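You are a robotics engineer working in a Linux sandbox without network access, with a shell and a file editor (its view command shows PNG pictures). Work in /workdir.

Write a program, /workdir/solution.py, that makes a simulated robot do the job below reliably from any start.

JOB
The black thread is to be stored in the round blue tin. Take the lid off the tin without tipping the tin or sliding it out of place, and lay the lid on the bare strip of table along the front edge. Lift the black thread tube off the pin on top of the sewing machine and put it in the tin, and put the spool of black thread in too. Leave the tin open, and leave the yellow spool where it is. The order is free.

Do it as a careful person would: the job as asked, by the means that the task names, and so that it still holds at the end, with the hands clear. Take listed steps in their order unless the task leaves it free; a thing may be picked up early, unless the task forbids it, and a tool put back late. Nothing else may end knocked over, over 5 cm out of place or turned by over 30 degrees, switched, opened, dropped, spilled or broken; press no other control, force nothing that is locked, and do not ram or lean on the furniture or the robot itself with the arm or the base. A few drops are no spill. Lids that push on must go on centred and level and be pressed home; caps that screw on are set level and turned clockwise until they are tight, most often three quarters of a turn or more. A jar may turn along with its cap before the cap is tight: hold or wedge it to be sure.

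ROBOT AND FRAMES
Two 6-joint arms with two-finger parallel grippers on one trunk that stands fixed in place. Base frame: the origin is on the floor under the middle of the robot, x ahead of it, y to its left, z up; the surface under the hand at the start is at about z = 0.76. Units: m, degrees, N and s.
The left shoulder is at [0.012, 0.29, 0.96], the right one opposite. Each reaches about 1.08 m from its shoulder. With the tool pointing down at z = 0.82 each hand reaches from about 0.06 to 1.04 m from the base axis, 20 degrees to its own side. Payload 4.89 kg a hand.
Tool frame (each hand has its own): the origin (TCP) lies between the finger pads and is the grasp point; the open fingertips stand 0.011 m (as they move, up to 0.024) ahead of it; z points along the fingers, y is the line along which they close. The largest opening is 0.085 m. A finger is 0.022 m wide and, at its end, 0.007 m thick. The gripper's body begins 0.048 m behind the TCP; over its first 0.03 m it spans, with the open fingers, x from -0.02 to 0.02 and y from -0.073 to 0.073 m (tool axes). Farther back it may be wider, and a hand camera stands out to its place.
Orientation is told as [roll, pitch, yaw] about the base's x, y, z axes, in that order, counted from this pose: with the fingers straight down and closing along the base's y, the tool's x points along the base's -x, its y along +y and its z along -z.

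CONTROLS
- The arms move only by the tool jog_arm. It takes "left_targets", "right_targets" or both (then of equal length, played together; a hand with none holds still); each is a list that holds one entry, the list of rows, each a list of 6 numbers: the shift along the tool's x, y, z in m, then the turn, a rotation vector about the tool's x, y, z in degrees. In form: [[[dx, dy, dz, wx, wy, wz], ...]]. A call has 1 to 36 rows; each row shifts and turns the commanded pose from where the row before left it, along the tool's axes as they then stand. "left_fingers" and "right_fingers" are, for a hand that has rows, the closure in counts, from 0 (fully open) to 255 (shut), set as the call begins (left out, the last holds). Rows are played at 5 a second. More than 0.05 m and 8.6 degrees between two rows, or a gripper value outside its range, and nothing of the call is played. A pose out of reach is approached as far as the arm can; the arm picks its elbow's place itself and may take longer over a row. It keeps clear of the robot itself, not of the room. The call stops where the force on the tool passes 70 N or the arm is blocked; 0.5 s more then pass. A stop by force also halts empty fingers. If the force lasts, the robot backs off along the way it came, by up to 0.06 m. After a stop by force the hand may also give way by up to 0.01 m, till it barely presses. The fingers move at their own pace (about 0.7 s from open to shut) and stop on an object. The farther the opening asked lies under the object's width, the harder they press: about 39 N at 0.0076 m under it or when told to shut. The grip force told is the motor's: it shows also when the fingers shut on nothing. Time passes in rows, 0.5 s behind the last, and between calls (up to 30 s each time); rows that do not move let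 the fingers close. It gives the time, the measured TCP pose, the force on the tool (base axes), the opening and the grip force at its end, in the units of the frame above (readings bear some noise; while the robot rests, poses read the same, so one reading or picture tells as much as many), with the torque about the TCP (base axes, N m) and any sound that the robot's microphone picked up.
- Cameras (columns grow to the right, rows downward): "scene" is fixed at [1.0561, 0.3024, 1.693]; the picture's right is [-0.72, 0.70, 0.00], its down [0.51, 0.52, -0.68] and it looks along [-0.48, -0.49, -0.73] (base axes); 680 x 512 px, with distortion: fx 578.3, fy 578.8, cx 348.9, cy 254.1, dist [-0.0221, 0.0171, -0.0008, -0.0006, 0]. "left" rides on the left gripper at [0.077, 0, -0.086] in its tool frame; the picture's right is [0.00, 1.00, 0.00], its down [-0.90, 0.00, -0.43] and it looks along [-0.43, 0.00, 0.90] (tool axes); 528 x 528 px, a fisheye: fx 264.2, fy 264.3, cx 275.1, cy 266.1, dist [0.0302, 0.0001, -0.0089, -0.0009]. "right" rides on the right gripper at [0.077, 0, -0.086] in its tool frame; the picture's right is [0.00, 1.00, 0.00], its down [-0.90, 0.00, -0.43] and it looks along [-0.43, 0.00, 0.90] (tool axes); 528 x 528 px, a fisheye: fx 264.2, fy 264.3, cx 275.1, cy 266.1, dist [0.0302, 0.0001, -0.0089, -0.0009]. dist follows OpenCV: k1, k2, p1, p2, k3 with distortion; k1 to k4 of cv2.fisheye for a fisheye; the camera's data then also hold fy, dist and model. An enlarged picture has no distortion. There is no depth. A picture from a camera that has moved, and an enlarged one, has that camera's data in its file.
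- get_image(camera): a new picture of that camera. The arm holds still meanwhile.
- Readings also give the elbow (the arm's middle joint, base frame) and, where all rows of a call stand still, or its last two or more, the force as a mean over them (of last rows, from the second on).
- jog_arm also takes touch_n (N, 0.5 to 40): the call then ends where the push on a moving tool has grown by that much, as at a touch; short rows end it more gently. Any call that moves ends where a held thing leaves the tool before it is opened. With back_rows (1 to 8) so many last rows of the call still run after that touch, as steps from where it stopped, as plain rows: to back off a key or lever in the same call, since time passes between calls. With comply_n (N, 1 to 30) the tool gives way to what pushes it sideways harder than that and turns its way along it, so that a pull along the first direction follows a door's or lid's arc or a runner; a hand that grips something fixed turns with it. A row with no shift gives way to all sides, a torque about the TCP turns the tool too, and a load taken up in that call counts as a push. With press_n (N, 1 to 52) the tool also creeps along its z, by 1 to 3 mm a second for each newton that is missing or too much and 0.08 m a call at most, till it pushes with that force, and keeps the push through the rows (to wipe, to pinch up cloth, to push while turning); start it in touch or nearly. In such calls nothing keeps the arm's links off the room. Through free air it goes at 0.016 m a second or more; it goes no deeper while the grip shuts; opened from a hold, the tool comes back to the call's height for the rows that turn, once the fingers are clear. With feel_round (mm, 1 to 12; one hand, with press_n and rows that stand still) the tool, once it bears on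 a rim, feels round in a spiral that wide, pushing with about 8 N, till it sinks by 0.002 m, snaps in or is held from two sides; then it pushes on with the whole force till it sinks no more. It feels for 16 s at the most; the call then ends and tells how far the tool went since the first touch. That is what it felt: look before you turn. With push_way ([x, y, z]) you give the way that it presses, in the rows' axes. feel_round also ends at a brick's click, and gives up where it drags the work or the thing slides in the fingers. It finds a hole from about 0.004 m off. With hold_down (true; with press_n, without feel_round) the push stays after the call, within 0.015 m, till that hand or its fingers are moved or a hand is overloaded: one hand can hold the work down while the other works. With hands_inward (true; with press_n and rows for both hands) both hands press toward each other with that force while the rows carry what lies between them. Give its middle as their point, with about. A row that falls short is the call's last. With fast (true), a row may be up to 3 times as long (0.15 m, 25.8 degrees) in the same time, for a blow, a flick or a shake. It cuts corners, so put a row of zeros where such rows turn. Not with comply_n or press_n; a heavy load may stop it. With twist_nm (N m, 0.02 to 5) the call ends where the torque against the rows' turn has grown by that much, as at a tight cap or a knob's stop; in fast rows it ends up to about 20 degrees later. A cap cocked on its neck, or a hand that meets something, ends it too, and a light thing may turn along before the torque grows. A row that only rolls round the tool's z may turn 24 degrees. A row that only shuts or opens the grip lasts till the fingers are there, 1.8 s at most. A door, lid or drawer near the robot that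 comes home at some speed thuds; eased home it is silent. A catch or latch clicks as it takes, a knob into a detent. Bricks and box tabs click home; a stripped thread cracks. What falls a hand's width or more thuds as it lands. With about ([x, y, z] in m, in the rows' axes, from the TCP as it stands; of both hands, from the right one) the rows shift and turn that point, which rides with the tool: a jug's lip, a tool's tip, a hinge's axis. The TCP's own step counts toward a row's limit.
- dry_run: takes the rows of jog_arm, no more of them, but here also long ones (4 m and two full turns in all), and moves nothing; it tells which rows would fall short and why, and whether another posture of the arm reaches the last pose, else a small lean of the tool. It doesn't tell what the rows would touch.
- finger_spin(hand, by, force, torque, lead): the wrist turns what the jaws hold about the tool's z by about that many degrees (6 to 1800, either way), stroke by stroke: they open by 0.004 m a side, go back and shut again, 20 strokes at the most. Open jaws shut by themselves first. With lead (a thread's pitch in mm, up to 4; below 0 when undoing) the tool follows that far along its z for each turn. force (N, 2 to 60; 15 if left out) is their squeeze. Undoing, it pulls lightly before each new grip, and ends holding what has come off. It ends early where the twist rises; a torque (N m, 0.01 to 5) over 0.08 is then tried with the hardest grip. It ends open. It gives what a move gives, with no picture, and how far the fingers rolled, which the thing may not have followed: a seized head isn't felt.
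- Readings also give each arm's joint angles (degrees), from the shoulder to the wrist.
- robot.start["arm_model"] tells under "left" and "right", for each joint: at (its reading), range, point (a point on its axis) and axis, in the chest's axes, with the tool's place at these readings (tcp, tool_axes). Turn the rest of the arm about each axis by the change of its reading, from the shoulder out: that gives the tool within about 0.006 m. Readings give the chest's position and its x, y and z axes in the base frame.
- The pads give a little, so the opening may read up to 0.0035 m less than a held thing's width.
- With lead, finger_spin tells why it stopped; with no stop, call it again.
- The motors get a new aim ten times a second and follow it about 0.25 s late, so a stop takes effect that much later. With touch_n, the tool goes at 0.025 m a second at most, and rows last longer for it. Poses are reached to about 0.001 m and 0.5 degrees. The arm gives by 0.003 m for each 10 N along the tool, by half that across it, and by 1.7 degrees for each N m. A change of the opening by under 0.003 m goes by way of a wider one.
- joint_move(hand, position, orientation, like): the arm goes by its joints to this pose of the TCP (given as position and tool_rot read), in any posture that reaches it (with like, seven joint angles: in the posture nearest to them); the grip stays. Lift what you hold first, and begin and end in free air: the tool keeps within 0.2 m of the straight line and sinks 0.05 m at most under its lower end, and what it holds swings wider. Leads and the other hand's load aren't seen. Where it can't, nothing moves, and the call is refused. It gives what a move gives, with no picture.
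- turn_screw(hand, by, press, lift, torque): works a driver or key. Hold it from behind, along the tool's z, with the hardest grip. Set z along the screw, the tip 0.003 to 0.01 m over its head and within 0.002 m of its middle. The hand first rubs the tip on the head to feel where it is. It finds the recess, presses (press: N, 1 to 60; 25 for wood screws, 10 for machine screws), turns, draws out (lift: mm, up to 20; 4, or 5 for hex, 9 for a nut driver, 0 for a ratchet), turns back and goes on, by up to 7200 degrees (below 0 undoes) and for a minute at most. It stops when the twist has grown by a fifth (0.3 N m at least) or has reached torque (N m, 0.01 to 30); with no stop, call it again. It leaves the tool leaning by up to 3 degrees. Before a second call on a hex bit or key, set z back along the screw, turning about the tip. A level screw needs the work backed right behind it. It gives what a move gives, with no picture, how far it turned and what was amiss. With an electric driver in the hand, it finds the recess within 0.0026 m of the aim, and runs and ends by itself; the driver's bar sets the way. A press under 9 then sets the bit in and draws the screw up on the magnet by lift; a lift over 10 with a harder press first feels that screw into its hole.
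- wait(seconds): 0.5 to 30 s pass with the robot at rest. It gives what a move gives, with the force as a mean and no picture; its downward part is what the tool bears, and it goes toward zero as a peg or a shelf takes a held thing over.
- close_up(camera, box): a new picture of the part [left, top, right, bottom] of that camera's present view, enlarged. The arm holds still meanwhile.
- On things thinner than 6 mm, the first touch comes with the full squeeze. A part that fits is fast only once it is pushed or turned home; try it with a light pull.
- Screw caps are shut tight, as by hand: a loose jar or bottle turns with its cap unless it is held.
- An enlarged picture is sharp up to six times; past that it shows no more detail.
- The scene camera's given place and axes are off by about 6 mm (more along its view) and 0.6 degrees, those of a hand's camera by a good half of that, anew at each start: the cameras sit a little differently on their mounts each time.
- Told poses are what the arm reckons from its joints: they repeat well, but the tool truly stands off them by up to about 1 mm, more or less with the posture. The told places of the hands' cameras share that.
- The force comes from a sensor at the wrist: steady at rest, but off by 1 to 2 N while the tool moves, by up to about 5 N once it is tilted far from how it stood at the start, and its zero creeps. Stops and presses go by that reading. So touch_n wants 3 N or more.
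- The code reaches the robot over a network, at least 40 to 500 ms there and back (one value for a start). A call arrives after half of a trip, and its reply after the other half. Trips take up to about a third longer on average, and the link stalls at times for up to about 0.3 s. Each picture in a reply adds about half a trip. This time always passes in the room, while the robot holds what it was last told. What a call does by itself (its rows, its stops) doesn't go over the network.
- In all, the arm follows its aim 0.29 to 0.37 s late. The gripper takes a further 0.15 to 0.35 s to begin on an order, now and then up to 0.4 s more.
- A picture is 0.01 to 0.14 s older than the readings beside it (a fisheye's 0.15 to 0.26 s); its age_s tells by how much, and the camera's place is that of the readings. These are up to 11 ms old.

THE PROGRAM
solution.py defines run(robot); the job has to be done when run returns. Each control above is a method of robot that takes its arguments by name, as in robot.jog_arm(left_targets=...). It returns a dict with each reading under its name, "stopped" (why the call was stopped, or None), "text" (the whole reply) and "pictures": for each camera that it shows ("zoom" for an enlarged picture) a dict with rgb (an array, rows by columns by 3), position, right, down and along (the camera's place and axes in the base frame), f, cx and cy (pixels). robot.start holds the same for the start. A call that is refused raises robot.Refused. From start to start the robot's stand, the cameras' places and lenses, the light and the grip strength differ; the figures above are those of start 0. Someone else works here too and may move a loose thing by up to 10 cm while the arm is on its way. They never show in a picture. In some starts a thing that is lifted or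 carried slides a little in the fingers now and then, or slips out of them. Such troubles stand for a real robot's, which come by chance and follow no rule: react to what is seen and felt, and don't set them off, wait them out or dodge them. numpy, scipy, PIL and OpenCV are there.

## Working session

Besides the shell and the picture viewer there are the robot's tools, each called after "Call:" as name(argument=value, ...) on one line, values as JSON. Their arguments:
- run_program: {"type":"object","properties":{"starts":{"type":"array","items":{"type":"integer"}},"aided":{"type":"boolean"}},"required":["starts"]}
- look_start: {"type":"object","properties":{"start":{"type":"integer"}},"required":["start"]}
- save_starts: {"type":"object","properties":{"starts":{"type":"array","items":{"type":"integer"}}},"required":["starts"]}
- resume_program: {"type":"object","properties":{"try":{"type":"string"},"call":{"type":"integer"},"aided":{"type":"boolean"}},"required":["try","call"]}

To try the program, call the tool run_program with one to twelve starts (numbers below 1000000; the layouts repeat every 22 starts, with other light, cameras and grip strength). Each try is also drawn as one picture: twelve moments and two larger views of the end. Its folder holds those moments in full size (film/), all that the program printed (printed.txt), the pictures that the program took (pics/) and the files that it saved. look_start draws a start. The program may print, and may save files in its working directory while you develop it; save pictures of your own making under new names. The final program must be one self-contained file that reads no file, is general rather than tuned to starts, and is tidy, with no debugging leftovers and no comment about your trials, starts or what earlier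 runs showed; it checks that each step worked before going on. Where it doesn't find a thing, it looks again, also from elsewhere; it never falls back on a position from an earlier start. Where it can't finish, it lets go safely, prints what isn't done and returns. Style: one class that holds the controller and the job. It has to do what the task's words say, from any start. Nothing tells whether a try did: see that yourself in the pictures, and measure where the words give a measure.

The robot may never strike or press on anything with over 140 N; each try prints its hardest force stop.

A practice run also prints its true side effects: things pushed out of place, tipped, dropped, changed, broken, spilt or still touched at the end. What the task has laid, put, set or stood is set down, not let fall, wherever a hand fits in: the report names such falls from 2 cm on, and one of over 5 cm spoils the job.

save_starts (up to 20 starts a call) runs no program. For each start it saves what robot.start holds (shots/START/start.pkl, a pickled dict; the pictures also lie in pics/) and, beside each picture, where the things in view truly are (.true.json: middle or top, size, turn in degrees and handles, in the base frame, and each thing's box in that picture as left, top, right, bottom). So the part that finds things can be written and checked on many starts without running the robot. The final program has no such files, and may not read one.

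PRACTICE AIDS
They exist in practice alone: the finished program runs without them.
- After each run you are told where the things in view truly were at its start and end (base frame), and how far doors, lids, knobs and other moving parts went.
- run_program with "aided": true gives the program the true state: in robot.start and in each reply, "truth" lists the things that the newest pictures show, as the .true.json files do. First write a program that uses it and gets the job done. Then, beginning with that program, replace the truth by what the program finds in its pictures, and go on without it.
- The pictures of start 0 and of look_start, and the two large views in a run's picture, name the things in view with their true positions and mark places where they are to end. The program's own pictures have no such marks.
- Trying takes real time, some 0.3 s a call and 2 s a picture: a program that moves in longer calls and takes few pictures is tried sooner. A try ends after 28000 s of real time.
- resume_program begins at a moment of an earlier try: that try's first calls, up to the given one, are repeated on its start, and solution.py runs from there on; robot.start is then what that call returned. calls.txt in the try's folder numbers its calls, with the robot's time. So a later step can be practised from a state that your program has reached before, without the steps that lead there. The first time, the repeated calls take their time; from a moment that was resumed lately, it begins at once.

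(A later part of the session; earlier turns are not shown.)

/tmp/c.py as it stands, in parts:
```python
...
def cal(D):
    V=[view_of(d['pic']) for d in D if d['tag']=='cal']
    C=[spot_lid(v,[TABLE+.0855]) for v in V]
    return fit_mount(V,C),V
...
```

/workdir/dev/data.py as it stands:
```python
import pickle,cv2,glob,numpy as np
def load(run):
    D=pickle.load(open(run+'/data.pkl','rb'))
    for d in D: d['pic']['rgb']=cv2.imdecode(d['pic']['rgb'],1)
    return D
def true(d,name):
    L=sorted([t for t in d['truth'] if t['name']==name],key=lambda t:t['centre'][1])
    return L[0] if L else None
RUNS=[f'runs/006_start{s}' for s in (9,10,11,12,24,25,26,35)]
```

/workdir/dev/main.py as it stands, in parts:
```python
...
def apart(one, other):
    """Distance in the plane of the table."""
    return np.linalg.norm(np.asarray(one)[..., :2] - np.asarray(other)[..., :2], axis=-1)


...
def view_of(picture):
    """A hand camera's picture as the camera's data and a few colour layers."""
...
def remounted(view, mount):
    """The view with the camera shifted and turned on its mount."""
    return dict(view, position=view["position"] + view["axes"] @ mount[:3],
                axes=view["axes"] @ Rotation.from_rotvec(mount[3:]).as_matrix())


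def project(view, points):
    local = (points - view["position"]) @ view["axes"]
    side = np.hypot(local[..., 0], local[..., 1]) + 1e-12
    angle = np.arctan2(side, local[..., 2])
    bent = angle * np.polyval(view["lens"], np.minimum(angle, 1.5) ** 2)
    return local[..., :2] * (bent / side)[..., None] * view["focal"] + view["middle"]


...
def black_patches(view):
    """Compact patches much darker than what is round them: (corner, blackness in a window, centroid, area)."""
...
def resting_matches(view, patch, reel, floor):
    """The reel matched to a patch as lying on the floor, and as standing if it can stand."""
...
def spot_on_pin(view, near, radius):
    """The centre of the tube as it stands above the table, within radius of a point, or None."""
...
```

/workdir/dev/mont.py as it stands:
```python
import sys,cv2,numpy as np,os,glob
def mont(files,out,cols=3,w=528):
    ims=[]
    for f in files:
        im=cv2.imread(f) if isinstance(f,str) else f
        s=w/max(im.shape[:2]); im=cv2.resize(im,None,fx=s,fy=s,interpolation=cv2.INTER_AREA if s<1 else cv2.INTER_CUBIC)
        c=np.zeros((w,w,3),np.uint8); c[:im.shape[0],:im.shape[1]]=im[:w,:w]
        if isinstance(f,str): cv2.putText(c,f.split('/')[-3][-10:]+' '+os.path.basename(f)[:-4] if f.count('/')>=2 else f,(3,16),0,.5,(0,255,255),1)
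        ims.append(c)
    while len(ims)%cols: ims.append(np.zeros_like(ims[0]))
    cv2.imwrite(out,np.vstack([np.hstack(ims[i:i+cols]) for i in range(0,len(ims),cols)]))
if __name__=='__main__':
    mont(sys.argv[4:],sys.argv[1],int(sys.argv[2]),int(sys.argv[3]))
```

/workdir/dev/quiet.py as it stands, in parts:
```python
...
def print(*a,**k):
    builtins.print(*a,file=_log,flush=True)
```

View /workdir/v/a.png

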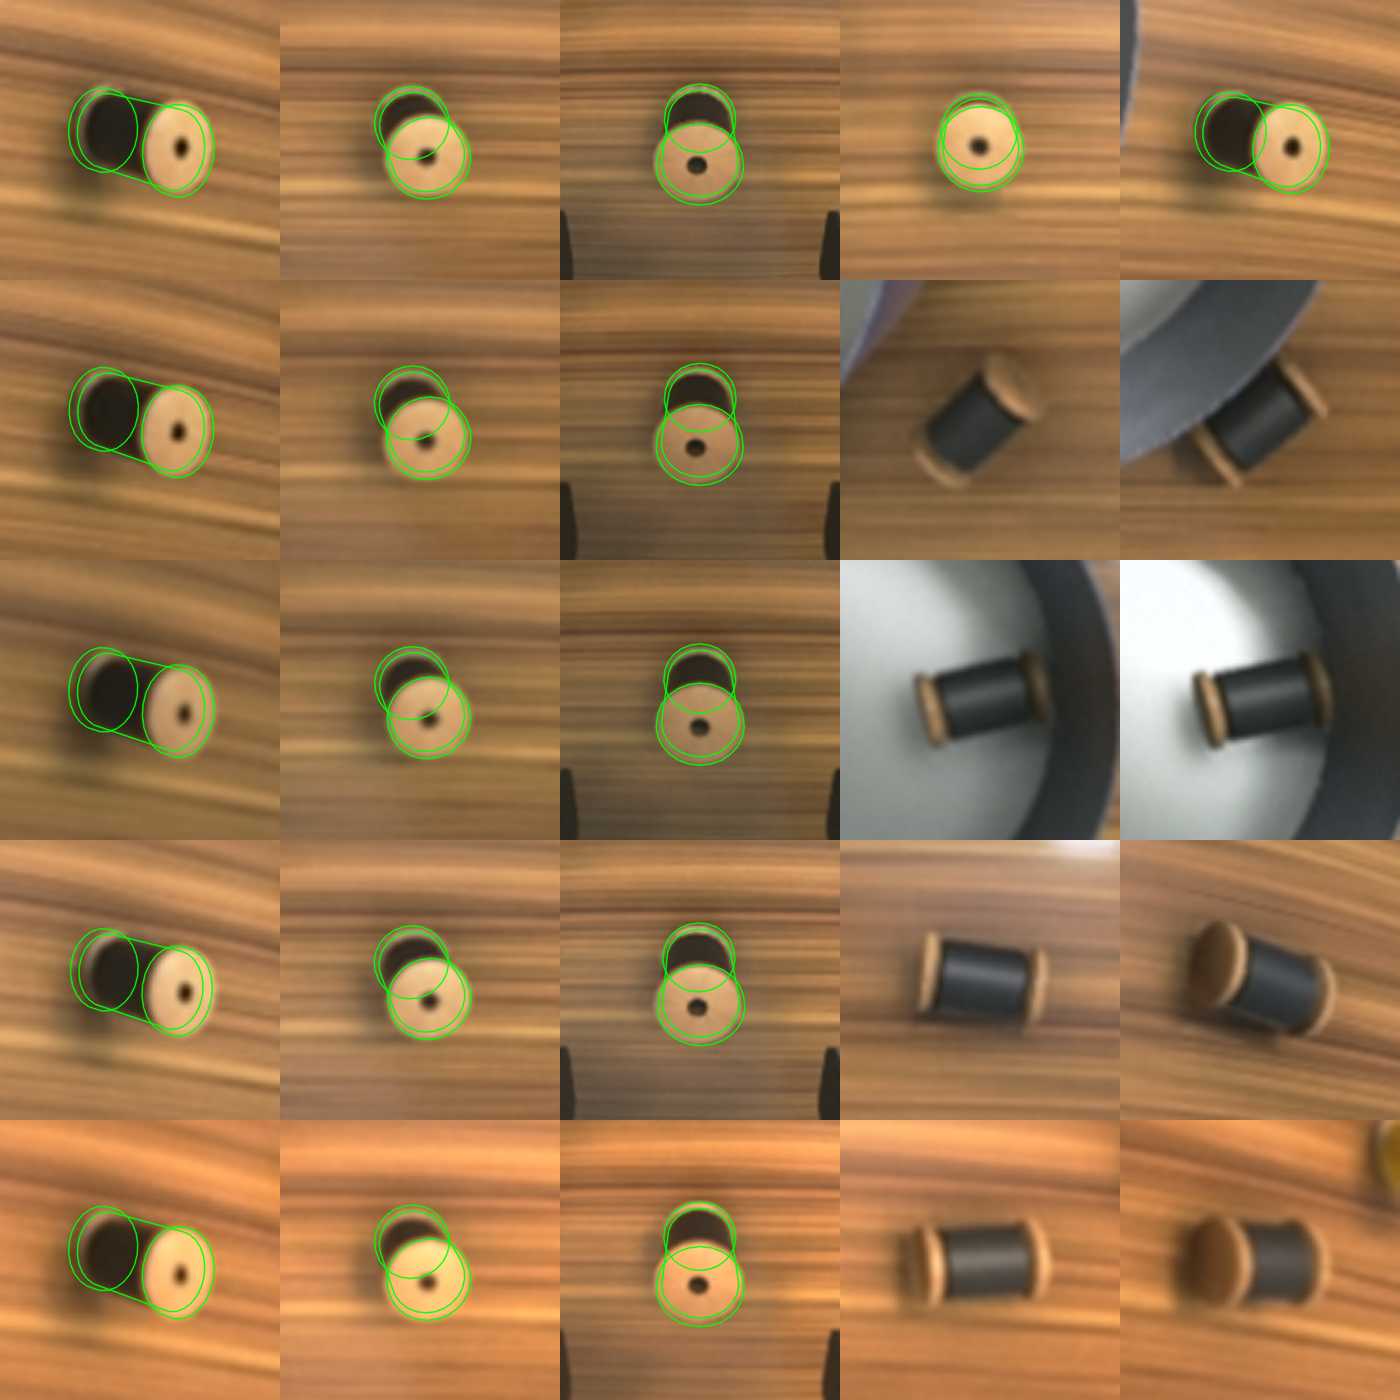

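```bash
cd /workdir && cat > /tmp/g.py <<'EOF'
import sys; sys.path.insert(0,'dev'); sys.path.insert(0,'/tmp')
from c import *
import itertools
S=[];F=[]
for run in RUNS:
    D=load(run); (m,c),V=cal(D)
    for d in D:
        if d['tag'] in ('tin','spoolnear','spoollost','tin2','spoolgrip'):
            v=remounted(view_of(d['pic']),m); T=true(d,'thread spool'); t=np.array(T['centre'])
            u=project(v,t)
            P=[p for p in black_patches(v) if np.linalg.norm(p[2]-u)<.025/np.linalg.norm(t-v['position'])*264]
            S.append((run[-7:],d['tag'],T['tilt'],v,t,P))
        if d['tag']=='tubefar':
            v=remounted(view_of(d['pic']),m); t=np.array(true(d,'thread tube')['centre']); F.append((v,t))
for r,h,R in itertools.product((.011,.0115,.012),(.016,.017,.018),(.014,)):
    SPOOL['parts']=[(-.0215,-h,R,0),(-h,h,r,1),(h,.0215,R,0)]
    sc=[];er=[]
    for name,tag,tilt,v,t,P in S:
        ms=[a for p in P for a in resting_matches(v,p,SPOOL,TABLE)]
        if ms:
            a=max(ms,key=lambda a:a[0]); sc.append(a[0]); er.append(apart(a[1],t))
    print(r,h,R,len(sc),len(S),np.round(np.percentile(sc,[0,10,50,90]),3).tolist(),np.round(np.percentile(er,[50,90])*1e3,1))
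for r,h in itertools.product((.006,.0063,.0066),(.024,.0245,.025)):
    TUBE['parts']=[(-.028,-h,.005,0),(-h,h,r,1),(h,.028,.005,0)]
    e=np.array([spot_on_pin(v,t,.1)-t for v,t in F])*1e3
    print(r,h,e.mean(0),e.std(0))
EOF
python /tmp/g.py
```

```text
0.011 0.016 0.014 35 40 [0.523, 0.761, 0.829, 0.872] [1.5 3.7]
0.011 0.017 0.014 35 40 [0.494, 0.745, 0.867, 0.893] [1.7 3.8]
0.011 0.018 0.014 35 40 [0.466, 0.714, 0.851, 0.887] [1.8 4. ]
0.0115 0.016 0.014 35 40 [0.497, 0.769, 0.89, 0.907] [1.5 3.5]
0.0115 0.017 0.014 35 40 [0.469, 0.757, 0.892, 0.912] [1.7 3.5]
0.0115 0.018 0.014 35 40 [0.471, 0.732, 0.859, 0.889] [1.9 3.9]
0.012 0.016 0.014 35 40 [0.474, 0.785, 0.908, 0.945] [1.5 3.3]
0.012 0.017 0.014 35 40 [0.465, 0.769, 0.894, 0.915] [1.6 3.6]
0.012 0.018 0.014 35 40 [0.481, 0.747, 0.854, 0.88] [1.7 3.8]
0.006 0.024 [-8.9 -0.   1.3] [4.8 1.9 1.5]
0.006 0.0245 [-4.9 -0.1  0.3] [5.2 1.5 1.5]
0.006 0.025 [-0.3 -0.4 -0.9] [5.3 1.4 1.5]
0.0063 0.024 [-3.8 -0.3  0. ] [4.7 1.5 1.6]
0.0063 0.0245 [ 1.1 -0.5 -1.3] [4.8 1.3 1.5]
0.0063 0.025 [ 5.8 -0.6 -2.5] [5.4 1.7 1.6]
0.0066 0.024 [ 2.4 -0.4 -1.6] [5.1 1.4 1.2]
0.0066 0.0245 [ 6.2 -0.7 -2.4] [4.8 1.5 1.4]
0.0066 0.025 [11.2 -0.9 -3.8] [4.4 2.1 1.5]
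```

```bash
cd /workdir && cat > /tmp/h.py <<'EOF'
import sys; sys.path.insert(0,'dev'); sys.path.insert(0,'/tmp')
from c import *
from mont import mont
SPOOL['parts']=[(-.0215,-.016,.014,0),(-.016,.016,.012,1),(.016,.0215,.014,0)]
ims=[]
for run in RUNS:
    D=load(run); (m,c),V=cal(D)
    for d in D:
        if d['tag'] in ('survey','tin','spoolnear','spoollost','tin2'):
            v=remounted(view_of(d['pic']),m); T=true(d,'thread spool'); t=np.array(T['centre'])
            u=project(v,t)
            P=[p for p in black_patches(v) if np.linalg.norm(p[2]-u)<.025/np.linalg.norm(t-v['position'])*264]
            ms=[a for p in P for a in resting_matches(v,p,SPOOL,TABLE)]
            sc=max([a[0] for a in ms],default=0)
            if sc<.8:
                print(run,d['tag'],T['tilt'],round(sc,2),len(P),np.median(v['light']),[p[3] for p in P])
                h=int(.05/np.linalg.norm(t-v['position'])*264)
                im=cv2.getRectSubPix(np.ascontiguousarray(d['pic']['rgb'][...,::-1]),(2*h+1,2*h+1),tuple(map(float,u)))
                L=cv2.getRectSubPix(v['light'],(2*h+1,2*h+1),tuple(map(float,u)))
                ims+=[im,cv2.cvtColor(np.uint8(np.clip(L*.8,0,255)),cv2.COLOR_GRAY2BGR)]
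                p=P[-1] if P else None
                ims.append(cv2.cvtColor(np.uint8(p[1]*255),cv2.COLOR_GRAY2BGR) if P else im*0)
mont(ims,'v/a.png',6,220)
EOF
python /tmp/h.py
```

```text
runs/006_start9 spoollost 0 0 0 143.36958 []
runs/006_start12 tin2 90 0.6 1 124.814514 [np.int32(206)]
runs/006_start24 spoolnear 0 0 1 136.87778 [np.int32(344)]
runs/006_start24 spoollost 90 0 0 115.12343 []
runs/006_start24 tin2 90 0 0 130.25357 []
runs/006_start26 spoollost 90 0.69 3 133.54878 [np.int32(209), np.int32(134), np.int32(302)]
runs/006_start26 tin2 90 0.75 2 142.28487 [np.int32(241), np.int32(454)]
runs/006_start35 spoollost 90 0.47 2 178.17848 [np.int32(122), np.int32(145)]
runs/006_start35 tin2 90 0 0 175.29523 []
```

View /workdir/v/a.png

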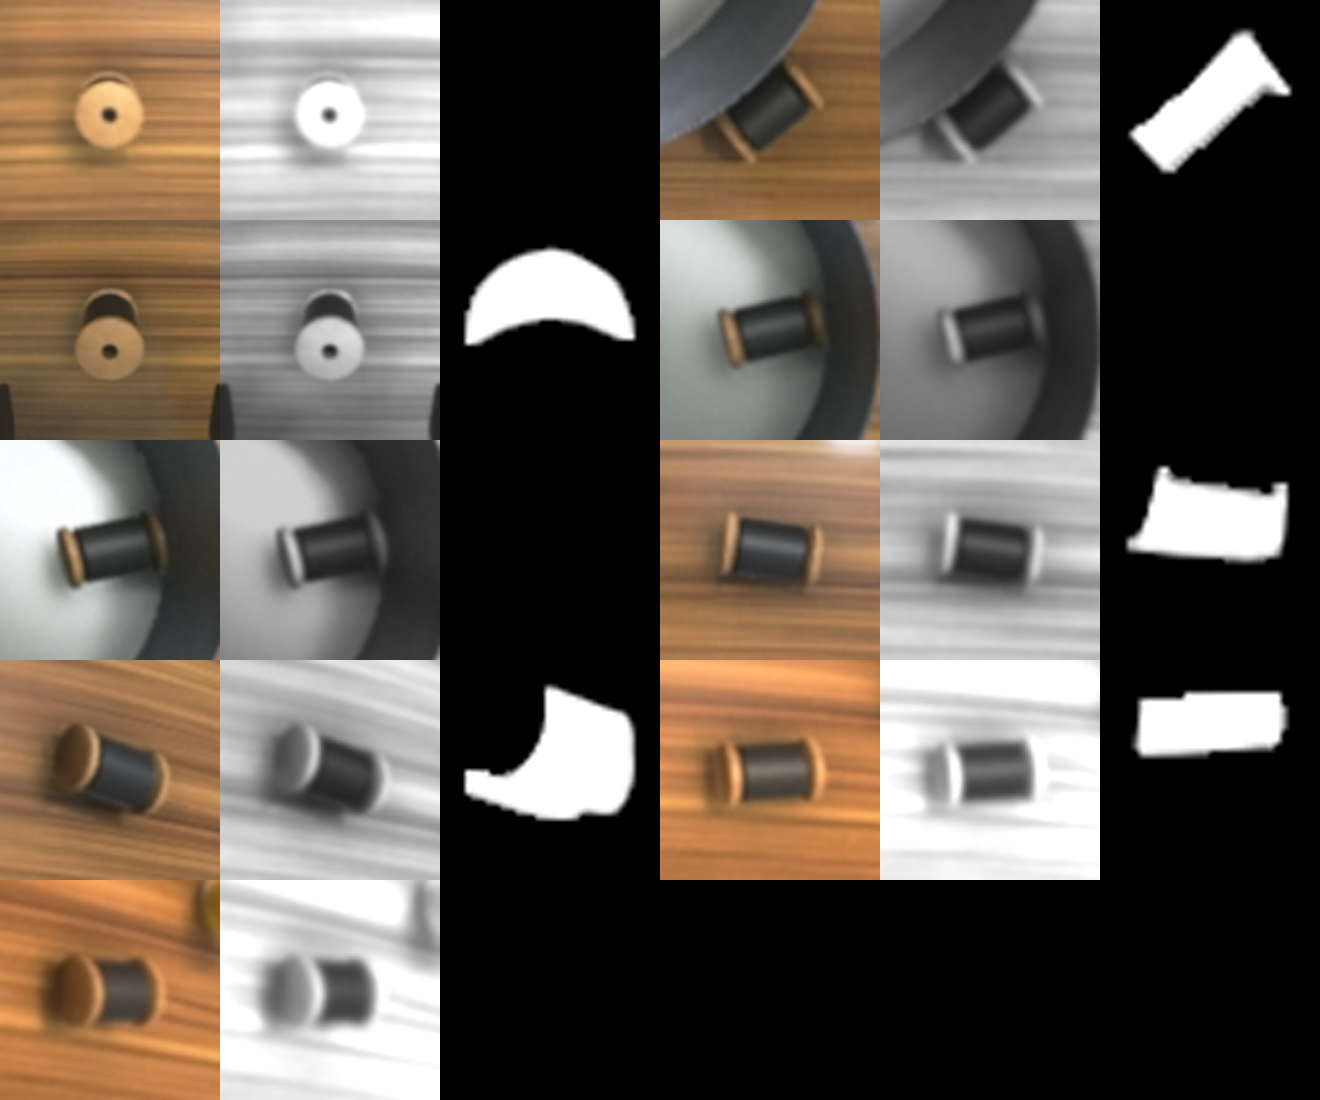

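```bash
cd /workdir && sed -n 1,40p runs/006_start9/log.txt | cut -c1-260; grep -h "stop=" runs/00[456]*/log.txt | sed 's/.*stop=//; s/pics=.*//' | sort | uniq -c | sort -rn | head; grep -h "lid load" runs/006*/log.txt
```

```text
t=2.9 left p=[0.3993, 0.4492, 1.1493] rot=[-0.2, 0.0, 0.0] F=[0.8, -0.6, -0.6] T=[0.1, 0.09, -0.01] open=0.0853 gf=0.1 stop=None pics=[]
t=5.3 right p=[0.6324, -0.2901, 1.1141] rot=[0.0, 0.2, 0.1] F=[-0.2, -0.2, 0.6] T=[0.02, -0.04, 0.0] open=0.0853 gf=0.1 stop=None pics=[]
t=9.8 right p=[0.5811, -0.0676, 1.034] rot=[-0.2, 0.2, 70.0] F=[0.2, -0.8, 0.1] T=[0.13, 0.02, 0.01] open=0.0853 gf=0.0 stop=None pics=[]
t=16.0 right p=[0.5818, -0.2122, 0.9732] rot=[0.0, 0.3, -69.9] F=[0.1, 0.1, 0.5] T=[-0.02, 0.03, 0.01] open=0.0853 gf=0.0 stop=None pics=[]
t=20.5 right p=[0.632, -0.1396, 0.9943] rot=[-0.4, 0.0, 0.2] F=[-0.5, -0.5, 0.6] T=[0.08, -0.08, 0.01] open=0.0853 gf=0.1 stop=None pics=[]
t=23.7 right p=[0.5552, -0.1397, 0.9293] rot=[0.1, -0.3, 0.0] F=[0.0, -0.7, 0.1] T=[0.12, 0.02, 0.0] open=0.0483 gf=0.1 stop=None pics=[]
t=27.1 right p=[0.5548, -0.14, 0.8801] rot=[0.0, 0.0, 0.0] F=[-0.3, -0.7, 0.5] T=[0.1, -0.05, 0.01] open=0.0481 gf=0.0 stop=None pics=[]
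t=30.8 right p=[0.5551, -0.1401, 0.8702] rot=[0.0, 0.0, 0.0] F=[-0.5, -0.1, 0.9] T=[0.02, -0.05, 0.01] open=0.0483 gf=0.3 stop=stopped in row 6 (right hand): the force on the tool changed by as much as was asked; the commanded pose now lies on the row's line, 
t=31.9 right p=[0.555, -0.1399, 0.8722] rot=[0.1, 0.0, 0.0] F=[0.1, -0.3, 0.4] T=[0.04, 0.0, 0.01] open=0.0483 gf=0.1 stop=None pics=[]
   HEARD : pop
t=34.4 right p=[0.5545, -0.1398, 0.8725] rot=[0.0, 0.0, 0.0] F=[-0.5, -0.6, 0.2] T=[0.05, -0.02, 0.0] open=0.0213 gf=32.8 stop=None pics=[]
[-0.25, -0.44, 0.75]
[0.5547, -0.1398, 0.8728] [-0.41, -0.34, 0.32] False
[0.5546, -0.1397, 0.8742] [-0.26, -0.63, 0.6] False
[0.5546, -0.1396, 0.8751] [0.0, -0.41, 0.31] False
[0.5545, -0.1397, 0.8757] [-0.12, -0.47, -0.77] False
[0.5547, -0.1398, 0.8766] [-0.14, -0.42, -1.08] False
[0.5546, -0.14, 0.8778] [-0.33, -0.43, -1.03] False
[0.5549, -0.1398, 0.8786] [-0.01, -0.39, -1.08] False
[0.5547, -0.14, 0.8798] [-0.08, -0.18, -1.19] False
t=51.0 right p=[0.5548, -0.1399, 0.9055] rot=[0.0, 0.0, 0.0] F=[-0.1, -0.4, -1.4] T=[0.05, -0.02, -0.01] open=0.0213 gf=32.8 stop=None pics=[]
lid load [-0.06, -0.25, -1.54]
t=57.2 right p=[0.5552, -0.4, 0.9052] rot=[0.1, 0.0, 0.0] F=[-0.4, 0.0, -1.2] T=[0.01, -0.04, 0.0] open=0.0213 gf=33.0 stop=None pics=[]
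t=58.8 right p=[0.5545, -0.4003, 0.8201] rot=[0.1, 0.0, 0.0] F=[0.1, -0.2, -0.3] T=[0.04, 0.01, 0.01] open=0.0213 gf=32.0 stop=None pics=[]
t=61.4 right p=[0.5549, -0.4, 0.8022] rot=[0.1, 0.0, 0.0] F=[0.0, -0.5, -0.7] T=[0.05, -0.05, 0.03] open=0.0213 gf=33.0 stop=stopped in row 9 (right hand): the force on the tool changed by as much as was asked; the commanded pose now lies on the row's line, as
t=63.0 right p=[0.5548, -0.3999, 0.8022] rot=[0.1, 0.0, 0.0] F=[0.1, -0.9, 0.3] T=[0.11, 0.01, 0.0] open=0.0489 gf=0.1 stop=None pics=[]
t=64.9 right p=[0.5558, -0.3992, 0.9501] rot=[-0.4, 0.1, 0.0] F=[0.0, -0.6, 0.5] T=[0.1, -0.03, -0.01] open=0.0489 gf=0.0 stop=None pics=[]
t=66.2 right p=[0.6324, -0.4003, 0.974] rot=[0.1, 0.0, 0.0] F=[-0.8, 0.1, -0.1] T=[-0.02, -0.13, -0.01] open=0.0853 gf=0.1 stop=None pics=[]
t=70.3 right p=[0.6326, -0.1397, 0.9938] rot=[-0.2, 0.3, 0.0] F=[-0.3, -0.8, 0.4] T=[0.12, -0.05, 0.0] open=0.0853 gf=0.1 stop=None pics=[]
t=74.8 right p=[0.7788, -0.0834, 1.079] rot=[0.6, -65.0, -0.4] F=[0.6, -0.6, -1.7] T=[0.04, -0.33, 0.02] open=0.0853 gf=0.1 stop=None pics=[]
t=78.3 right p=[0.9141, -0.1179, 1.0047] rot=[-0.3, -74.7, 0.1] F=[0.3, -0.1, -1.3] T=[0.0, -0.32, -0.08] open=0.0524 gf=0.0 stop=None pics=[]
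t=81.8 right p=[0.9849, -0.1183, 0.9725] rot=[-0.4, -74.8, 0.3] F=[1.3, -0.7, -1.6] T=[0.02, -0.31, 0.01] open=0.0524 gf=0.1 stop=None pics=[]
t=85.4 right p=[0.9849, -0.1183, 0.9724] rot=[-0.3, -74.9, 0.3] F=[1.3, -0.3, -1.6] T=[-0.01, -0.29, -0.05] open=0.0119 gf=32.9 stop=None pics=[]
t=87.5 right p=[0.9851, -0.1185, 1.0321] rot=[-0.3, -74.9, 0.3] F=[1.6, -0.2, -2.3] T=[-0.01, -0.39, -0.07] open=0.0119 gf=33.0 stop=None pics=[]
t=91.0 right p=[0.8858, -0.1176, 1.0307] rot=[-0.1, -75.2, -0.3] F=[1.3, -0.8, -1.6] T=[0.03, -0.29, 0.02] open=0.0119 gf=33.0 stop=None pics=[]
t=93.8 right p=[0.8106, -0.0999, 0.9198] rot=[0.2, -5.0, 0.1] F=[0.3, -0.7, 0.0] T=[0.11, 0.02, 0.02] open=0.0119 gf=32.6 stop=None pics=[]
   HEARD : thud
t=95.8 right p=[0.8108, -0.0999, 0.9199] rot=[0.2, -5.1, 0.1] F=[-0.3, -0.8, 0.4] T=[0.13, -0.05, 0.01] open=0.0853 gf=0.1 stop=None pics=[]
t=97.4 right p=[0.7805, -0.0997, 1.0001] rot=[0.2, -0.1, 0.2] F=[0.1, -0.9, 0.2] T=[0.12, 0.02, -0.01] open=0.0853 gf=0.1 stop=None pics=[]
t=99.0 right p=[0.7463, -0.1404, 1.0783] rot=[0.0, -9.9, -0.2] F=[-0.6, -1.3, 0.0] T=[0.17, -0.12, 0.0] open=0.0853 gf=0.0 stop=None pics=[]
    624 None 
      9 stopped in row 9 (right hand): the force on the tool changed by as much as was asked; the commanded pose now lies on the row's line, as far along as the tool got 
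      9 stopped in row 6 (right hand): the force on the tool changed by as much as was asked; the commanded pose now lies on the row's line, as far along as the tool got 
      7 stopped in row 5 (right hand): the force on the tool changed by as much as was asked; the commanded pose now lies on the row's line, as far along as the tool got 
      6 stopped in row 8 (right hand): the force on the tool changed by as much as was asked; the commanded pose now lies on the row's line, as far along as the tool got 
      5 stopped in row 11 (right hand): the force on the tool changed by as much as was asked; the commanded pose now lies on the row's line, as far along as the tool got 
      3 stopped in row 10 (right hand): the force on the tool changed by as much as was asked; the commanded pose now lies on the row's line, as far along as the tool got 
      1 stopped in row 7 (right hand): the force on the tool changed by as much as was asked; the commanded pose now lies on the row's line, as far along as the tool got 
lid load [0.31, -0.06, -1.09]
lid load [0.2, 0.4, -1.59]
lid load [-0.25, 0.01, -1.07]
lid load [-0.16, 0.34, -1.82]
lid load [0.03, 0.26, -1.58]
lid load [-0.12, -0.01, -1.57]
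lid load [0.11, -0.02, -1.77]
lid load [-0.06, -0.25, -1.54]
```

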